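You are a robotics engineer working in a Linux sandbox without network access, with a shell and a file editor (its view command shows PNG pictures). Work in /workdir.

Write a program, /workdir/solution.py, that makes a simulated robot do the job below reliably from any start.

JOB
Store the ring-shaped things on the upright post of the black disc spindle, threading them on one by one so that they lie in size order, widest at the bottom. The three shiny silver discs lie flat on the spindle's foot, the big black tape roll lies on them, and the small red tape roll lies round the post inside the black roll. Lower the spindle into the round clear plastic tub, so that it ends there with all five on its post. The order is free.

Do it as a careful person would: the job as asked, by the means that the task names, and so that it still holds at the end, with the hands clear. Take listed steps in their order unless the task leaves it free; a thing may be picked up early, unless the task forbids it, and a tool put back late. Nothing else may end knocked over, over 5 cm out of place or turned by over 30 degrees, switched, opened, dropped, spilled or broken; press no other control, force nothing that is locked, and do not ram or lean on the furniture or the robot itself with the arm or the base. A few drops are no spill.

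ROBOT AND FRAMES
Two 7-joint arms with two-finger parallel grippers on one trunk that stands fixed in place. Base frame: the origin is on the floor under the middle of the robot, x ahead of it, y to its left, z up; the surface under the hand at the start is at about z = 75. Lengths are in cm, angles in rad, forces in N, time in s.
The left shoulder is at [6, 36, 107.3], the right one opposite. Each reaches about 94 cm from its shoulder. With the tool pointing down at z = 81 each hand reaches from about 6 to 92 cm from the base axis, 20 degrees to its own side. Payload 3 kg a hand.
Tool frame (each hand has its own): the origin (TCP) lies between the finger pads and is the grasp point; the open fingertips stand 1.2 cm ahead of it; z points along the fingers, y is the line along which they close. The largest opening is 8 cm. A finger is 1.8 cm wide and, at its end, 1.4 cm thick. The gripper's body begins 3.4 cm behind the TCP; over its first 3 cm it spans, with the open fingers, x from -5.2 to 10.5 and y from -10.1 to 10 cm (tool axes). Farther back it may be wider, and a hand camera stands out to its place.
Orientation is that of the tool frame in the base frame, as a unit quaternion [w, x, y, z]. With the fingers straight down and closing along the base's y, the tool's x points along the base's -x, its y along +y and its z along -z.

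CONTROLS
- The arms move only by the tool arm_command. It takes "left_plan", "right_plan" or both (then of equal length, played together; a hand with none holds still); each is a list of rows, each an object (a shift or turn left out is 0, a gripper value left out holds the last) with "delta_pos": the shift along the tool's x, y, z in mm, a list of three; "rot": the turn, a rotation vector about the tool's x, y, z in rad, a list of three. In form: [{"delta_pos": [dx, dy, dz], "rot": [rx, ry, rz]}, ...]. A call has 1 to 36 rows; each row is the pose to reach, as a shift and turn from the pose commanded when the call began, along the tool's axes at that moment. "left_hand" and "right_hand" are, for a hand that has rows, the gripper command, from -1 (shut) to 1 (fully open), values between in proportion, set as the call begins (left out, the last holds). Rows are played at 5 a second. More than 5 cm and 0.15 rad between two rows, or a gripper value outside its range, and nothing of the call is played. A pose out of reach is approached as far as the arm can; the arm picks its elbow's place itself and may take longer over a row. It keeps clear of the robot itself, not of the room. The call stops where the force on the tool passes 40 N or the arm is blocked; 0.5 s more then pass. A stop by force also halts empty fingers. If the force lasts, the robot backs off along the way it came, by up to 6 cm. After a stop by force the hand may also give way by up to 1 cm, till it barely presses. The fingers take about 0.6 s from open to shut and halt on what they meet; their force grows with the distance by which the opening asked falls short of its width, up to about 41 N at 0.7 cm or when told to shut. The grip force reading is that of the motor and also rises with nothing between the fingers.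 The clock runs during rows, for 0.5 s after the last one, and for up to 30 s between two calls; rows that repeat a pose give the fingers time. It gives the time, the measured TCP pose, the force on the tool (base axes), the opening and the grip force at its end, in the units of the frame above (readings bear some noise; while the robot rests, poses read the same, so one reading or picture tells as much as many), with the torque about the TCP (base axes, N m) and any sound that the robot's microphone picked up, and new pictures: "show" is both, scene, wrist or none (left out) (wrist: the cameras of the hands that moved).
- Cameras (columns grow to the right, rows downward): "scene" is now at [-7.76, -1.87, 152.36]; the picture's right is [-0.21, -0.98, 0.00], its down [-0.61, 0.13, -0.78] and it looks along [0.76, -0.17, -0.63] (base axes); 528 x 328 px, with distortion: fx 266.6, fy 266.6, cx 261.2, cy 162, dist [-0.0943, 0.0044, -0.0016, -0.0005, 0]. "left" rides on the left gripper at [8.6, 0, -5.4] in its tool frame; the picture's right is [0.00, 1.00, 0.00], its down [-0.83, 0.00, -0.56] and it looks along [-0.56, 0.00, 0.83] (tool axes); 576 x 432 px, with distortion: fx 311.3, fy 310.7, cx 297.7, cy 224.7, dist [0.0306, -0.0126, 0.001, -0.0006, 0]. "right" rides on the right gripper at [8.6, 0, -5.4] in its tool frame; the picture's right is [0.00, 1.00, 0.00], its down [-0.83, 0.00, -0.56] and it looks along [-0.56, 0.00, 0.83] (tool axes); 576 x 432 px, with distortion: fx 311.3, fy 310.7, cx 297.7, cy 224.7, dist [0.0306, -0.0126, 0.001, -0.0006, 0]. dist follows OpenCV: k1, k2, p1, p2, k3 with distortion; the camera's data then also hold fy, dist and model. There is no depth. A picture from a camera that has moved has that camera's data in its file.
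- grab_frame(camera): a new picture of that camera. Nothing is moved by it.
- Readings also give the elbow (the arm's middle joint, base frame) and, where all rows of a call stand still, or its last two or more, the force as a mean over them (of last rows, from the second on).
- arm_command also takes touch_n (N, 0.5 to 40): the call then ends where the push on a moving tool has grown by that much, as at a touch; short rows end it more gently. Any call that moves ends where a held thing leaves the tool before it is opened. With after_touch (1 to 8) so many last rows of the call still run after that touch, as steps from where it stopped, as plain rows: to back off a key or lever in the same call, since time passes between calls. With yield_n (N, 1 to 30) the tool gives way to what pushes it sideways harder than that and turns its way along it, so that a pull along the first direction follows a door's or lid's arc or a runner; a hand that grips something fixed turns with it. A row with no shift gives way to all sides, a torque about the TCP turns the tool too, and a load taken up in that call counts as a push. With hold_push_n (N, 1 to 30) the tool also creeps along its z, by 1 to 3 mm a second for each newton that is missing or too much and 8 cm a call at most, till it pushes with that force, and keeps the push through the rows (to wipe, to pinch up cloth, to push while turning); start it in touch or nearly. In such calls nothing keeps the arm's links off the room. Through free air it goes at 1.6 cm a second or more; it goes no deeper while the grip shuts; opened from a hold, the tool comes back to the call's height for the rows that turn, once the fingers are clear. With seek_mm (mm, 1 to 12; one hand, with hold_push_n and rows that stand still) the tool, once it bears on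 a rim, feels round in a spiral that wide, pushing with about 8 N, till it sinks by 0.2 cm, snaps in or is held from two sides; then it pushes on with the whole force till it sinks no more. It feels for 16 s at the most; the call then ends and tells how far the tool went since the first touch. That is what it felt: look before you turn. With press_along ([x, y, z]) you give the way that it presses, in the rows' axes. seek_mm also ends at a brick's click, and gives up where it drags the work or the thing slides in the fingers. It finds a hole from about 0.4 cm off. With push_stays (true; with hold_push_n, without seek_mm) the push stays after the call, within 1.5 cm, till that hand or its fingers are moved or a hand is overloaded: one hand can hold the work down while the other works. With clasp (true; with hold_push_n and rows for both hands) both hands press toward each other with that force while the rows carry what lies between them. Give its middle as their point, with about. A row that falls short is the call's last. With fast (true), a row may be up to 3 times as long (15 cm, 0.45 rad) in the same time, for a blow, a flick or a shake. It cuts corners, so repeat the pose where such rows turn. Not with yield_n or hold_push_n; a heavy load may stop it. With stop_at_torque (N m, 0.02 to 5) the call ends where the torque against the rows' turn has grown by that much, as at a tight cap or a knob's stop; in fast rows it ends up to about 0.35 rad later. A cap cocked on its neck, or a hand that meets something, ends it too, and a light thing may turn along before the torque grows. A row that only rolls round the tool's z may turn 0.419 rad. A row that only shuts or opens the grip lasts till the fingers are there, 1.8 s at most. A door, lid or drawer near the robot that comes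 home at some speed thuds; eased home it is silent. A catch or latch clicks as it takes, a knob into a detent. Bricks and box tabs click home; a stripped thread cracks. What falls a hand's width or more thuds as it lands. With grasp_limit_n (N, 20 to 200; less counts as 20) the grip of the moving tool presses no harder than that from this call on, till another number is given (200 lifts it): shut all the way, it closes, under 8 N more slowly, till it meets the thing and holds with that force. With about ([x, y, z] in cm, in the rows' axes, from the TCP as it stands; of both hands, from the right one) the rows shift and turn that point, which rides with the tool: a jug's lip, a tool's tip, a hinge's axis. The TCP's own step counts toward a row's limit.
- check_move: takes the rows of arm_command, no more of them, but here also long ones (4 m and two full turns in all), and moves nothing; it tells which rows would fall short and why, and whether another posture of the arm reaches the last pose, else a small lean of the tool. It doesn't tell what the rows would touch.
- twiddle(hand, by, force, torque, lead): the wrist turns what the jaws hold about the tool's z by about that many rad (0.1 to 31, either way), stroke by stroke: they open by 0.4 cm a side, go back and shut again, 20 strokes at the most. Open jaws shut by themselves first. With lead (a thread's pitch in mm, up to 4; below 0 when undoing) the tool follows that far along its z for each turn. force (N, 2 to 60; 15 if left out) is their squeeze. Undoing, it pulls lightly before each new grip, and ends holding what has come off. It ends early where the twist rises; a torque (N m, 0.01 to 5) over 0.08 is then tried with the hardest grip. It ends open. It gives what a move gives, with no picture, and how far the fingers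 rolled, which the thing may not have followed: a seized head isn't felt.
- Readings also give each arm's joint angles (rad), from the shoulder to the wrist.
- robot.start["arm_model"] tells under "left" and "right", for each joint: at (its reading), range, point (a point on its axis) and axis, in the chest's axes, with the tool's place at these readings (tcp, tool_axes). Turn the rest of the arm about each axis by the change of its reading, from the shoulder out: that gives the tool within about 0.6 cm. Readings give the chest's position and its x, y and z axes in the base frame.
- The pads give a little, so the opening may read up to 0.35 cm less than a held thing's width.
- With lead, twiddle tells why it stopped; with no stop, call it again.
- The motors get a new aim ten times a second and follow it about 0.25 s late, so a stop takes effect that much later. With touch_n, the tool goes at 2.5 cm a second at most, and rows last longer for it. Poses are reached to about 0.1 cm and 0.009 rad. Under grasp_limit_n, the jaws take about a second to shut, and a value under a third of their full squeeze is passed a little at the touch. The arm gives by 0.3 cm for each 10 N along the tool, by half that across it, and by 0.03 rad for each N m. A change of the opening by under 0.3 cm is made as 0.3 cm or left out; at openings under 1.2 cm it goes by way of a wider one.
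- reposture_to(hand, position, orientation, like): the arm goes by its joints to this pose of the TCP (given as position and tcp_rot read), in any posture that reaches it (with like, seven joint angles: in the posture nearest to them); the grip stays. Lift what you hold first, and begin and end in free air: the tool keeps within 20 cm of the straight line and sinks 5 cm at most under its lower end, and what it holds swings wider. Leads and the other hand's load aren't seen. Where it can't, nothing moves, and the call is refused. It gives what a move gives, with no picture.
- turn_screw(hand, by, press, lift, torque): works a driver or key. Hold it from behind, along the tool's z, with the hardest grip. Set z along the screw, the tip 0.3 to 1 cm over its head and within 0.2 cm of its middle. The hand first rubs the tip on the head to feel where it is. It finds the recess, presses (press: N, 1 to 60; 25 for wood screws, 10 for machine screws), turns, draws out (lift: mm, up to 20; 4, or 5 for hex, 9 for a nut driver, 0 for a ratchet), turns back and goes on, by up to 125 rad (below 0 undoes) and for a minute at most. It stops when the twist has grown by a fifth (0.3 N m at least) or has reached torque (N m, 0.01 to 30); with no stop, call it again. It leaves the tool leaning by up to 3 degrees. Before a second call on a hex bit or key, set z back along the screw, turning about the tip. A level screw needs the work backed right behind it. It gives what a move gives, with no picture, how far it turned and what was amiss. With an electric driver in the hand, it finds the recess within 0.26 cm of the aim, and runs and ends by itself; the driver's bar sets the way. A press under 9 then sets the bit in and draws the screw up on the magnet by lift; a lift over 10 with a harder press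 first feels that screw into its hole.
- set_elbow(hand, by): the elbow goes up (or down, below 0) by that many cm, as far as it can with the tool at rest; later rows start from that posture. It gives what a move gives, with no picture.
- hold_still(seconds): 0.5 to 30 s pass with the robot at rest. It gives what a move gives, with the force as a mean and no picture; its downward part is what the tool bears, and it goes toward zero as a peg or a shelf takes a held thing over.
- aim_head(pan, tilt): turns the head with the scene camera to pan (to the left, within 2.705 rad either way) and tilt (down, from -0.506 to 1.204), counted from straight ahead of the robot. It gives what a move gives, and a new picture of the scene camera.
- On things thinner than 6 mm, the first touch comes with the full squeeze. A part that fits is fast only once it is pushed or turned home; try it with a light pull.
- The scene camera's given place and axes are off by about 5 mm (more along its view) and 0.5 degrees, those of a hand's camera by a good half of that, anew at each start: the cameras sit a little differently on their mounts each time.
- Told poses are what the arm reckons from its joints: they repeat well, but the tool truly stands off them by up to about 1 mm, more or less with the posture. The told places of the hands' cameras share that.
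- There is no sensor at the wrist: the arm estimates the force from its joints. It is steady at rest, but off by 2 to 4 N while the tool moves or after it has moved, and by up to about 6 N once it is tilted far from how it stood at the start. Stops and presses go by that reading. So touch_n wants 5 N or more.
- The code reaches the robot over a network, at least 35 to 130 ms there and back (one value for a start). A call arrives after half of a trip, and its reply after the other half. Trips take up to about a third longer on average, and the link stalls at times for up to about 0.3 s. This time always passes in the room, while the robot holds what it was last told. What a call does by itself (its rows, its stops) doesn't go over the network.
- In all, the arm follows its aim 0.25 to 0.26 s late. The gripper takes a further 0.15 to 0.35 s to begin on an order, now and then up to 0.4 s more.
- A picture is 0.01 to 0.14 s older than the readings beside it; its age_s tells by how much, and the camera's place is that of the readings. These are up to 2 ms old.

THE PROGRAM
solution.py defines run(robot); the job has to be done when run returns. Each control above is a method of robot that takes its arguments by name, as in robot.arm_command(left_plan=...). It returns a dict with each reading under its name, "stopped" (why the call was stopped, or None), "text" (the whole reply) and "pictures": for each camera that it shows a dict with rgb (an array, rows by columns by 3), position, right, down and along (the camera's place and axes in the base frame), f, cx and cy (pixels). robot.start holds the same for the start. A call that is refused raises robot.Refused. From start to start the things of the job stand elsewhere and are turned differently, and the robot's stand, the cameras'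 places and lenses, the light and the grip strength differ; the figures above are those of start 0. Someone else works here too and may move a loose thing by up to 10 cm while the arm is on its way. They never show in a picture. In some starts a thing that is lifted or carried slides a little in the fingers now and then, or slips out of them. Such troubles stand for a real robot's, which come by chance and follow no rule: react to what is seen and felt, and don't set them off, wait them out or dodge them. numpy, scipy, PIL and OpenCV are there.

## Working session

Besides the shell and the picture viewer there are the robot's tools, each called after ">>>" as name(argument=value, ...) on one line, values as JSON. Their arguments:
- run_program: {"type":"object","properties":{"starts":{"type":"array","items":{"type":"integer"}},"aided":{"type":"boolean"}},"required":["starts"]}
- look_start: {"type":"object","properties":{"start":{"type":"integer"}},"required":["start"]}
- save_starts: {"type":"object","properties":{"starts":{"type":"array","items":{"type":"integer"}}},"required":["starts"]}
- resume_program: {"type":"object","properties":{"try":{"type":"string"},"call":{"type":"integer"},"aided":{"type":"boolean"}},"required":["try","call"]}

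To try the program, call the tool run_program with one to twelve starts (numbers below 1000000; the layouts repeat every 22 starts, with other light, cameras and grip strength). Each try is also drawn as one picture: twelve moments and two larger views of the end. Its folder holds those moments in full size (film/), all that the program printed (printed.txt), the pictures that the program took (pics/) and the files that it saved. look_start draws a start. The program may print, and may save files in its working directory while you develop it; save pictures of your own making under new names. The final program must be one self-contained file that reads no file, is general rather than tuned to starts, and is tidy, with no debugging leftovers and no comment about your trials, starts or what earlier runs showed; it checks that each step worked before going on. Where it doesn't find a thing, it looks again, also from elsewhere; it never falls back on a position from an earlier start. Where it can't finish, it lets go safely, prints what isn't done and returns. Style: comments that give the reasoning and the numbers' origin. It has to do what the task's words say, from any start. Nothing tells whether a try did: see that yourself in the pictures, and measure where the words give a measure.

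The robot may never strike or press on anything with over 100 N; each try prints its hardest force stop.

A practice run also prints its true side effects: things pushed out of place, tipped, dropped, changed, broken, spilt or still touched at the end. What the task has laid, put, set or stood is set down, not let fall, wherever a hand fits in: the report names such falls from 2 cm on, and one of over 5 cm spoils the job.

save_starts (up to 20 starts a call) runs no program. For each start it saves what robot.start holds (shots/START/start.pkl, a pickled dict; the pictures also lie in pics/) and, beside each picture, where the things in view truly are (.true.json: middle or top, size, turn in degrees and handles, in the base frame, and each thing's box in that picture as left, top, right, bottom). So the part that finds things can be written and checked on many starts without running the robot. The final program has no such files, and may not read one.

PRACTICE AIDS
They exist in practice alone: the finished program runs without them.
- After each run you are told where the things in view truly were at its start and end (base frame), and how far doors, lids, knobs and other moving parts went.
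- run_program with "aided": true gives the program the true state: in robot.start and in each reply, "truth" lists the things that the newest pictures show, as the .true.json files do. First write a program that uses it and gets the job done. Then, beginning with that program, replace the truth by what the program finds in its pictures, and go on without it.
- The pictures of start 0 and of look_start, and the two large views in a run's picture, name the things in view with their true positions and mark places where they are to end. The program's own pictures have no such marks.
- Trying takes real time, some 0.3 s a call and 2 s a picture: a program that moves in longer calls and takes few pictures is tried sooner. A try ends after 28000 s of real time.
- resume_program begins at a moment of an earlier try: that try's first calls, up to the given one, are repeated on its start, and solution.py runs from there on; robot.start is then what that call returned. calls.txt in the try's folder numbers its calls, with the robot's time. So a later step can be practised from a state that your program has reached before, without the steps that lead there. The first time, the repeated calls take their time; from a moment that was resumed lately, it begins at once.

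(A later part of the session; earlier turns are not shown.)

```bash
cd /workdir && ls && cat parts/p1_head.py && cat parts/p2_vision.py
```

```text
k1.py
lay.py
mont.py
my
parts
pics
runs
shots
solution.py
start0
tv.py
"""Thread three discs and two tape rolls onto a spindle, and lower the spindle into its tub.

A disc is wider than the jaws open and lies flat, so it is first slid a little over the desk's
edge and then taken by its rim, with the hand on its side. That hand reaches 10 cm below the disc,
so it can follow the disc down the post only beside the desk: the spindle is brought to the edge.
No finger fits between the two rolls, so the red one is set down first and the black one round it.

Lengths are in cm and in the base frame unless a comment says otherwise.
"""
from collections import namedtuple

import cv2
import numpy as np
from scipy.optimize import least_squares
from scipy.spatial.transform import Rotation

HANDS = ("left", "right")
SIDE = {"left": 1.0, "right": -1.0}
OTHER = {"left": "right", "right": "left"}
UP = np.array([0.0, 0.0, 1.0])
DOWN = np.diag([-1.0, 1.0, -1.0])  # tool axes with the fingers straight down
DESK_Z = 75.0
# A hand's camera in its tool frame: its place, and its right, down and viewing axes as columns.
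CAMERA_PLACE = np.array([8.6, 0.0, -5.4])
CAMERA_AXES = np.array([[0.0, 1.0, 0.0], [-0.827, 0.0, -0.562], [-0.562, 0.0, 0.827]]).T
CAMERA_SLANT = 34.2  # degrees between its view and the fingers

# Sizes of the things, as measured in close pictures flattened onto their top faces.
RADIUS = {"disc": 6.0, "spindle": 6.05, "red": 3.1, "black": 5.75, "tub": 6.5}
HEIGHT = {"disc": 0.12, "spindle": 11.0, "red": 1.9, "black": 4.8, "tub": 7.3}
FOOT_HEIGHT = 0.6
POST_RADIUS = 0.65
TUB_FLOOR = 0.35


class Setback(Exception):
    """A step did not work; the job goes on from a fresh look at the desk."""


def turn(axis, degrees):
    """Rotation matrix about a base axis ('x', 'y', 'z') or about a unit vector."""
    axis = np.eye(3)["xyz".index(axis)] if isinstance(axis, str) else axis
    return Rotation.from_rotvec(axis * np.radians(degrees)).as_matrix()


def at_height(point, z):
    return np.array([point[0], point[1], z], float)


def apart(a, b):
    """Distance of two points as seen from above."""
    return float(np.hypot(a[0] - b[0], a[1] - b[1]))


# --------------------------------------------------------------------------------------------
# Seeing. Every thing is a set of coaxial circles of known size. The discs mirror the room and
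# the desk glares, so things are found by these outlines; colour only tells them apart.
# --------------------------------------------------------------------------------------------

# A ring is the outline of an upright wall from height low to high above the thing's underside.
# tint is the direction in RGB in which its inside differs from its outside (None: any).
Ring = namedtuple("Ring", "radius low high tint")
Sight = namedtuple("Sight", "place score")
PALER, DARKER, GREYER = (0.0, 0.6, 0.8), (-0.8, -0.5, -0.3), (-0.6, 0.0, 0.8)
CARDBOARD = (0.4, 0.9, 0.2)
RINGS = {
    "disc": [Ring(6.0, 0.0, 0.12, None), Ring(1.9, 0.12, 0.12, None), Ring(0.75, 0.06, 0.06, None)],
    "spindle": [Ring(6.03, 0.05, 0.55, None)],
    "red": [Ring(3.1, 0.0, 1.9, None), Ring(2.05, 1.9, 1.9, CARDBOARD)],
    "black": [Ring(5.75, 0.0, 4.8, DARKER), Ring(4.1, 4.8, 4.8, CARDBOARD)],
    "tub": [Ring(6.5, 7.05, 7.25, PALER), Ring(6.35, 0.1, 0.1, GREYER)],
}
EDGE_STEP = 2.5  # grey levels per pixel; weaker slopes are grain or shading


class View:
    """A hand camera's picture. fix is the camera's offset from its told pose, in its own axes."""

    def __init__(self, picture, fix, opening):
        self.image = cv2.GaussianBlur(np.asarray(picture["rgb"], np.float32), (0, 0), 0.8)
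        self.focal = np.array([picture["f"], picture.get("fy", picture["f"])], float)
        self.centre = np.array([picture["cx"], picture["cy"]], float)
        self.dist = np.array(picture.get("dist", np.zeros(5)), float)
        axes = np.column_stack([picture["right"], picture["down"], picture["along"]])
        self.told = np.array(picture["position"], float), Rotation.from_matrix(axes).as_matrix()
        self.correct(fix)
        self.free = self._beside_fingers(opening)

    def correct(self, fix):
        position, axes = self.told
        self.position = position + axes @ fix[:3]
        self.axes = axes @ Rotation.from_rotvec(fix[3:]).as_matrix()

    def _beside_fingers(self, opening):
        """Mask of the pixels that the hand's own fingers leave free (outline in tool axes)."""
        mask = np.ones(self.image.shape[:2], np.uint8)
        position, axes = self.told
        pad = [(0.0, 1.2), (1.5, 1.2), (0.0, -0.7), (1.5, -0.7)]
        shank = [(0.6, -0.7), (1.5, -0.7), (1.2, -3.4), (2.6, -2.2), (2.6, -3.4)]
        for side in (-1, 1):
            for part in (pad, shank):
                corners = np.array([[x, side * (opening / 2 + y), z] for x in (-1, 1) for y, z in part])
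                pixels = self.project(position + (corners - CAMERA_PLACE) @ CAMERA_AXES @ axes.T)
                cv2.fillConvexPoly(mask, cv2.convexHull(pixels.astype(np.int32)), 0)
        return cv2.erode(mask, np.ones((9, 9), np.uint8), borderValue=0).astype(np.float32)

    def project(self, points):
        local = (points - self.position) @ self.axes
        depth = np.maximum(local[..., 2], 1e-3)
        x, y = np.clip(local[..., 0] / depth, -2, 2), np.clip(local[..., 1] / depth, -2, 2)
        k1, k2, p1, p2, k3 = self.dist
        r2 = np.minimum(x * x + y * y, 2.0)  # the lens model holds only inside the picture
        gain = 1 + r2 * (k1 + r2 * (k2 + r2 * k3))
        bent = [x * gain + 2 * p1 * x * y + p2 * (r2 + 2 * x * x),
                y * gain + p1 * (r2 + 2 * y * y) + 2 * p2 * x * y]
        return np.stack(bent, -1) * self.focal + self.centre

    @staticmethod
    def _sample(image, pixels):
        grid = pixels.reshape(pixels.shape[0], -1, 2).astype(np.float32)
        return cv2.remap(image, grid, None, cv2.INTER_LINEAR).reshape(pixels.shape[:-1] + image.shape[2:])

    def colour(self, pixels):
        return self._sample(self.image, pixels)

    def shows(self, pixels):
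        return self._sample(self.free, pixels) > 0.99

    def flatten(self, xs, ys, z):
        """The picture redrawn on a grid in the level plane z, and where it is valid."""
        x, y = np.meshgrid(xs, ys, indexing="ij")
        pixels = self.project(np.stack([x, y, np.full_like(x, z)], -1))
        return self.colour(pixels), self.shows(pixels)

    def ring_colour(self, place, radius, height):
        """Median colour on a level circle; NaN where none of it is in view."""
        pixels = self.project(place + radius * spokes(36) + height * UP)
        seen = self.shows(pixels)
        return np.median(self.colour(pixels)[seen], 0) if seen.any() else np.full(3, np.nan)


def spokes(count):
    angle = np.arange(count) * 2 * np.pi / count
    return np.stack([np.cos(angle), np.sin(angle), np.zeros(count)], -1)


def warmth(colour):
    """About 0.35 on the orange desk, under 0.15 on the floor and on grey things."""
    return (colour[..., 0] - colour[..., 2]) / (colour.sum(-1) + 20)


def outline(view, kind, place):
    """Points of the outline relative to place, with tangent, outward direction, tint, ring number."""
    toward = at_height(view.position - place, 0)
    parts = []
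    for number, ring in enumerate(RINGS[kind]):
        out = spokes(int(24 + 12 * ring.radius))
        # A wall that faces the camera stands out by its lower edge, a hidden one by its upper edge.
        height = np.where(out @ toward > ring.radius, ring.low, ring.high)
        parts.append((ring.radius * out + np.outer(height, UP), np.cross(UP, out), out,
                      np.tile(ring.tint or (0, 0, 0), (len(out), 1)), np.full(len(out), number)))
    if kind == "spindle" and np.linalg.norm(toward) > 5:  # the post's two flanks show from the side
        flank = np.cross(UP, toward) / np.linalg.norm(toward)
        out = np.repeat([flank, -flank], 16, 0)
        height = np.tile(np.linspace(2.0, 10.7, 16), 2)
        parts.append((POST_RADIUS * out + np.outer(height, UP), np.tile(UP, (32, 1)), out,
                      np.tile(DARKER, (32, 1)), np.full(32, 1)))
    return [np.concatenate(column) for column in zip(*parts)]


Edges = namedtuple("Edges", "points pixels normals ring seen found")


def find_edges(view, kind, place, window):
    """For each outline point, the best edge within window pixels across the outline."""
    points, tangent, out, tint, ring = outline(view, kind, place)
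    pixels = view.project(place + points)
    along = view.project(place + points + 0.01 * tangent) - pixels
    normals = along[:, ::-1] * [1, -1] / (np.linalg.norm(along, axis=1, keepdims=True) + 1e-12)
    outward = view.project(place + points + 0.01 * out) - pixels
    normals *= np.where((normals * outward).sum(1) < 0, -1, 1)[:, None]
    steps = np.arange(-window - 1, window + 1.01, 0.5)
    profile = view.colour(pixels[:, None] + steps[None, :, None] * normals[:, None])
    fall, steps = profile[:, :-2] - profile[:, 2:], steps[1:-1]
    slope = np.where(tint.any(1)[:, None], (fall * tint[:, None]).sum(2), np.linalg.norm(fall, axis=2))
    middle = slope[:, 1:-1]
    peak = (middle >= slope[:, :-2]) & (middle > slope[:, 2:]) & (middle > EDGE_STEP)
    merit = peak * np.sqrt(np.abs(middle)) * np.exp(-(steps[1:-1] / window) ** 2)
    best, rows = merit.argmax(1) + 1, np.arange(len(points))
    before, top, after = slope[rows, best - 1], slope[rows, best], slope[rows, best + 1]
    shift = steps[best] + np.clip(0.25 * (after - before) / (2 * top - before - after + 1e-6), -0.25, 0.25)
    seen = view.shows(pixels + window * normals) & view.shows(pixels - window * normals)
    return Edges(points, pixels + shift[:, None] * normals, normals, ring, seen, seen & peak.any(1))


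def misfit(view, edges, place):
    """How many pixels each found edge lies off the outline of the thing at place."""
    return ((view.project(place + edges.points) - edges.pixels) * edges.normals).sum(1)


def fit(view, kind, place, free_height=False):
    """Pull a guessed place onto the picture's edges. Gives it and each ring's share that fits."""
    place, axes = np.array(place, float), np.eye(3)[:3 if free_height else 2]
    per_cm = view.focal[0] / np.linalg.norm(view.position - place)
    for window in (max(3.0, round(0.5 * per_cm)), max(2.5, round(0.25 * per_cm)), 2.5, 2.0):
        edges = find_edges(view, kind, place, window)
        for _ in range(5):
            error = misfit(view, edges, place)
            slopes = np.stack([misfit(view, edges, place + 0.01 * a) - error for a in axes], 1) / 0.01
            weight = edges.found / (1 + (error / (0.3 * window)) ** 2)
            normal = slopes.T @ (slopes * weight[:, None]) + np.eye(len(axes))
            place -= np.linalg.solve(normal, slopes.T @ (weight * error)) @ axes
    good = edges.found & (np.abs(misfit(view, edges, place)) < max(1.0, 0.08 * per_cm))
    # A ring of which less than 60 % is in view cannot earn a full share.
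    shares = [good[on].sum() / max(edges.seen[on].sum(), 0.6 * on.sum())
              for on in (edges.ring == n for n in np.unique(edges.ring))]
    return place, shares


def is_red(colour):
    """Red tape has at least as much blue as green; the orange desk has about half."""
    return colour[0] > 1.2 * colour[1] and colour[2] > 0.8 * colour[1]


def post_shows(view, place):
    """Whether it is dark all along where the post of a spindle at place would be."""
    pixels = view.project(place + np.outer(np.linspace(3.0, 9.5, 14), UP))
    colours = view.colour(pixels)[view.shows(pixels)]
    return len(colours) > 4 and np.mean(colours[:, 0] < 0.62 * np.percentile(view.image[::8, ::8, 0], 85)) > 0.75


def likeness(view, kind, place, shares):
    """0 to 1: how surely the thing at place is of this kind."""
    if kind == "disc":
        grey = warmth(view.ring_colour(place, 1.35, 0.1)) < 0.15 and warmth(view.ring_colour(place, 4.0, 0.1)) < 0.2
        return grey * min(shares[0], 0.2 + max(shares[1:])) * (0.8 + 0.2 * min(shares[1:]))
    if kind == "spindle":
        grey = warmth(view.ring_colour(place, 4.8, 0.6)) < 0.15
        return (grey and post_shows(view, place)) * (0.7 * shares[0] + 0.3 * shares[-1])
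    if kind == "red":
        return is_red(view.ring_colour(place, 2.6, 1.9)) * np.mean(shares)
    if kind == "black":
        tape, core = view.ring_colour(place, 4.9, 4.8), view.ring_colour(place, 3.92, 4.8)
        return (warmth(tape) < 0.15 and core[0] > tape[0] + 15) * (0.3 * shares[0] + 0.7 * shares[1])
    return 0.8 * shares[0] + 0.2 * shares[1]


def ring_votes(view, ring, xs, ys, z):
    """For each grid point, the share of a ring about it that lies on edges running along it."""
    cell = xs[1] - xs[0]
    flat, valid = view.flatten(xs, ys, z + ring.high)
    flat = cv2.GaussianBlur(flat, (0, 0), 0.8)
    valid = cv2.erode(valid.astype(np.uint8), np.ones((5, 5), np.uint8))
    gx, gy = np.gradient(flat, axis=(0, 1))
    span = np.arange(-int(ring.radius / cell) - 3, int(ring.radius / cell) + 4) * cell
    kx, ky = np.meshgrid(span, span, indexing="ij")
    band = np.exp(-0.5 * ((np.hypot(kx, ky) - ring.radius) / (0.6 * cell)) ** 2)
    angle = np.arctan2(ky, kx)
    if ring.tint is None:  # doubled angles make an edge count whichever side is brighter
        power = (gx * gx + gy * gy).sum(2) + (1.5 * EDGE_STEP) ** 2
        fields, angle = [(gx * gx - gy * gy).sum(2) / power, 2 * (gx * gy).sum(2) / power], 2 * angle
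    else:
        gx, gy = -gx @ np.float32(ring.tint), -gy @ np.float32(ring.tint)
        fields = [g / np.sqrt(gx * gx + gy * gy + (1.5 * EDGE_STEP) ** 2) for g in (gx, gy)]
    kernels = [(band * wave / band.sum()).astype(np.float32) for wave in (np.cos(angle), np.sin(angle))]
    return sum(cv2.filter2D(f * valid, -1, k, borderType=cv2.BORDER_CONSTANT) for f, k in zip(fields, kernels))


def find(view, kind, near, reach, free_height=False, least=0.55):
    """The things of a kind that stand at near's height within reach of it, the surest first."""
    span = np.arange(-reach - 7.5, reach + 7.5, 0.2)
    xs, ys = near[0] + span, near[1] + span
    votes = np.mean([ring_votes(view, ring, xs, ys, near[2]) for ring in RINGS[kind]], 0)
    votes[np.hypot(*np.meshgrid(span, span)) > reach] = 0
    peaks = np.argwhere((votes == cv2.dilate(votes, np.ones((9, 9)))) & (votes > 0.13))
    sights = []
    for i, j in sorted(peaks, key=lambda ij: -votes[ij[0], ij[1]])[:10]:
        place, shares = fit(view, kind, [xs[i], ys[j], near[2]], free_height)
        sights.append(Sight(place, likeness(view, kind, place, shares)))
    return distinct([s for s in sights if s.score >= least])


def distinct(sights):
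    kept = []
    for sight in sorted(sights, key=lambda s: -s.score):
        if all(apart(sight.place, other.place) > 2.5 for other in kept):
            kept.append(sight)
    return kept
```

```bash
cd /workdir && cat parts/base0.py && cat parts/view0.py && cat tv.py && cat mont.py && cat lay.py
```

```text
import numpy as np, cv2, pickle
from scipy.spatial.transform import Rotation as Rot
from scipy.optimize import least_squares

def quat_to_mat(q): return Rot.from_quat([q[1],q[2],q[3],q[0]]).as_matrix()
def mat_to_quat(R):
    x,y,z,w=Rot.from_matrix(R).as_quat(); return [float(w),float(x),float(y),float(z)]
def rx(a): return Rot.from_rotvec([a,0,0]).as_matrix()
def ry(a): return Rot.from_rotvec([0,a,0]).as_matrix()
def rz(a): return Rot.from_rotvec([0,0,a]).as_matrix()
DOWN=np.diag([-1.,1.,-1.])
rad=np.radians
def frame(z,x):
    z=np.array(z,float);z/=np.linalg.norm(z);x=np.array(x,float);x-=z*(x@z);x/=np.linalg.norm(x)
    return np.column_stack([x,np.cross(z,x),z])
class Kin:
    def __init__(s,start,hand):
        m=start['arm_model'][hand]; C=np.array(start['chest axes']).T; c=np.array(start['chest position'])
        s.at=np.array(m['at']); s.rng=np.array(m['range']); s.pt=np.array(m['point'])@C.T+c
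        s.ax=np.array(m['axis'])@C.T; s.ax/=np.linalg.norm(s.ax,axis=1)[:,None]
        s.tcp=C@np.array(m['tcp'])+c; s.R=C@np.array(m['tool_axes']).T
    def fk(s,q):
        R=np.eye(3);t=np.zeros(3);P=[];A=[]
        Ms=Rot.from_rotvec(s.ax*(np.array(q)-s.at)[:,None]).as_matrix()
        for p,a,M in zip(s.pt,s.ax,Ms):
            P.append(R@p+t);A.append(R@a)
            t=t+R@(p-M@p);R=R@M
        return R@s.tcp+t,R@s.R,np.array(P),np.array(A)
    def ik(s,p,R,q,it=80):
        q=np.array(q,float);mid=s.rng.mean(1);half=(s.rng[:,1]-s.rng[:,0])/2
        for i in range(it):
            pp,RR,P,A=s.fk(q)
            e=np.r_[(p-pp)/30,Rot.from_matrix(R@RR.T).as_rotvec()]
            J=np.vstack([np.cross(A,pp-P).T/30,A.T])
            Ji=J.T@np.linalg.inv(J@J.T+1e-3*np.eye(6))
            u=(q-mid)/half
            d=Ji@e+((np.eye(7)-Ji@J)@(-u**5*0.6) if i<it-10 else 0)
            d*=min(1,0.3/(np.abs(d).max()+1e-9))
            q=np.clip(q+d,s.rng[:,0],s.rng[:,1])
        return q,np.linalg.norm(e),np.min(np.minimum(q-s.rng[:,0],s.rng[:,1]-q))
class Bot:
    def __init__(s,robot):
        s.r=robot;s.last=robot.start
    def pose(s,h): return np.array(s.last[h+'_position'],float),quat_to_mat(s.last[h+'_tcp_rot'])
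    def rep(s,h,tag=''):
        l=s.last
        print(tag,h,'t',l['clock'],'p',l[h+'_position'],'q',l[h+'_tcp_rot'],'F',l[h+'_wrist_force'],'M',l[h+'_moment'],'w',l[h+'_gripper_width'],l[h+'_gripper_force'],'stop',l['stopped'])
    def move(s,h,p=None,R=None,grip=None,step=3.0,turn=0.12,hold=0,tag='',**kw):
        p0,R0=s.pose(h)
        p=p0 if p is None else np.array(p,float); R=R0 if R is None else R
        d=R0.T@(p-p0); w=Rot.from_matrix(R0.T@R).as_rotvec()
        n=max(1,int(np.ceil(max(np.linalg.norm(d)/step,np.linalg.norm(w)/turn))))
        if n+hold>36:
            s.move(h,(p+p0)/2,R0@Rot.from_rotvec(w/2).as_matrix(),grip,step,turn,**{k:v for k,v in kw.items() if k!='show'})
            if s.last['stopped']: return s.last
            return s.move(h,p,R,grip,step,turn,hold,tag,**kw)
        rows=[{'delta_pos':(10*d*k/n).tolist(),'rot':(w*k/n).tolist()} for k in range(1,n+1)]
        rows+=[rows[-1]]*hold
        a={h+'_plan':rows}
        if grip is not None: a[h+'_hand']=float(np.clip(grip/4-1,-1,1))
        s.last=s.r.arm_command(**a,**kw); s.rep(h,tag); return s.last
    def repost(s,h,p,R,like=None):
        kw={} if like is None else {'like':[float(x) for x in like]}
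        s.last=s.r.reposture_to(hand=h,position=[float(x) for x in p],orientation=mat_to_quat(R),**kw); s.rep(h,'repost'); print(s.last[h+'_joint angles'],s.last[h+'_elbow'])
    def pic(s,c): return s.r.grab_frame(camera=c)['pictures'][c]
CAM_P=np.array([8.6,0,-5.4]); CAM_A=np.array([-0.5635,0,0.8261])
def view(target,dist,R): return np.array(target,float)-R@(CAM_A*dist+CAM_P)
def truth(rep,name): return [np.array(t['centre']) for t in rep['truth'] if t['name']==name]
import json
def load(path):
    d=json.load(open(path[:-4]+'.json')); d['rgb']=cv2.imread(path)[:,:,::-1].copy(); return d
import sys,pickle,json,time,glob
exec(open('parts/p1_head.py').read()+open('parts/p2_vision.py').read())
NM={'disc':'blank disc','spindle':'disc spindle','red':'insulating tape','black':'duct tape','tub':'clear disc tub'}
sc={k:[] for k in NM}; t0=time.time()
for d in sorted(glob.glob('shots/*'),key=lambda s:int(s[6:])):
    st=pickle.load(open(d+'/start.pkl','rb'))
    for h in HANDS:
        T=json.load(open(f'{d}/pics/000_{h}.true.json'))['things']
        v=View(st['pictures'][h],np.zeros(6),8)
        for k in NM:
            tr=[at_height(t['centre'],75) for t in T if t['name']==NM[k]]
            ss=find(v,k,np.array([65,v.position[1],75]),45,least=0.4)
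            for s in ss:
                e=min(apart(s.place,t) for t in tr)
                if e>2: print('FALSE',d,h,k,s.place.round(1),round(s.score,2))
            for t in tr:
                vis=v.shows(v.project(t+outline(v,k,t)[0])).mean()
                m=[s for s in ss if apart(s.place,t)<2]
                if vis>0.8 and apart(t,[65,v.position[1]])<43:
                    sc[k].append(m[0].score if m else 0)
                    if sc[k][-1]<0.65: print('weak',d,h,k,t,round(sc[k][-1],2),np.round(fit(v,k,t)[1],2))
for k in sc: print(k,len(sc[k]),np.percentile(sc[k],[0,10,50]).round(2))
print(time.time()-t0)
import sys,cv2,numpy as np
# mont.py out cols scale files...
out,cols,sc=sys.argv[1],int(sys.argv[2]),float(sys.argv[3])
ims=[cv2.imread(f) for f in sys.argv[4:]]
H=max(i.shape[0] for i in ims);W=max(i.shape[1] for i in ims)
t=[]
for f,i in zip(sys.argv[4:],ims):
    c=np.zeros((H,W,3),np.uint8);c[:i.shape[0],:i.shape[1]]=i
    c=cv2.resize(c,None,fx=sc,fy=sc,interpolation=cv2.INTER_AREA if sc<1 else cv2.INTER_CUBIC)
    cv2.putText(c,f.split('/')[-1][:-4],(3,12),0,0.4,(0,255,255),1);t.append(c)
while len(t)%cols:t.append(np.zeros_like(t[0]))
cv2.imwrite(out,np.vstack([np.hstack(t[i:i+cols]) for i in range(0,len(t),cols)]))
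import json,pickle,sys
for s in range(26):
    st=pickle.load(open(f'shots/{s}/start.pkl','rb'))
    t=json.load(open(f'shots/{s}/pics/000_scene.true.json'))['things']
    print(s,'L',st['left_position'],'R',st['right_position'],'head',st.get('head pan, tilt'), 'chest',st['chest position'])
    print('   ','; '.join(f"{x['name'].split()[-2][:4]}{x['name'].split()[-1][:4]} {x['centre'][0]},{x['centre'][1]},{x['foot_top_z'][0]}"+(f" {x['size']}" if s<4 or 'tape' in x['name'] or 'tub' in x['name'] or 'spin' in x['name'] else '') for x in sorted(t,key=lambda x:x['name']) if 'size' in x))
```

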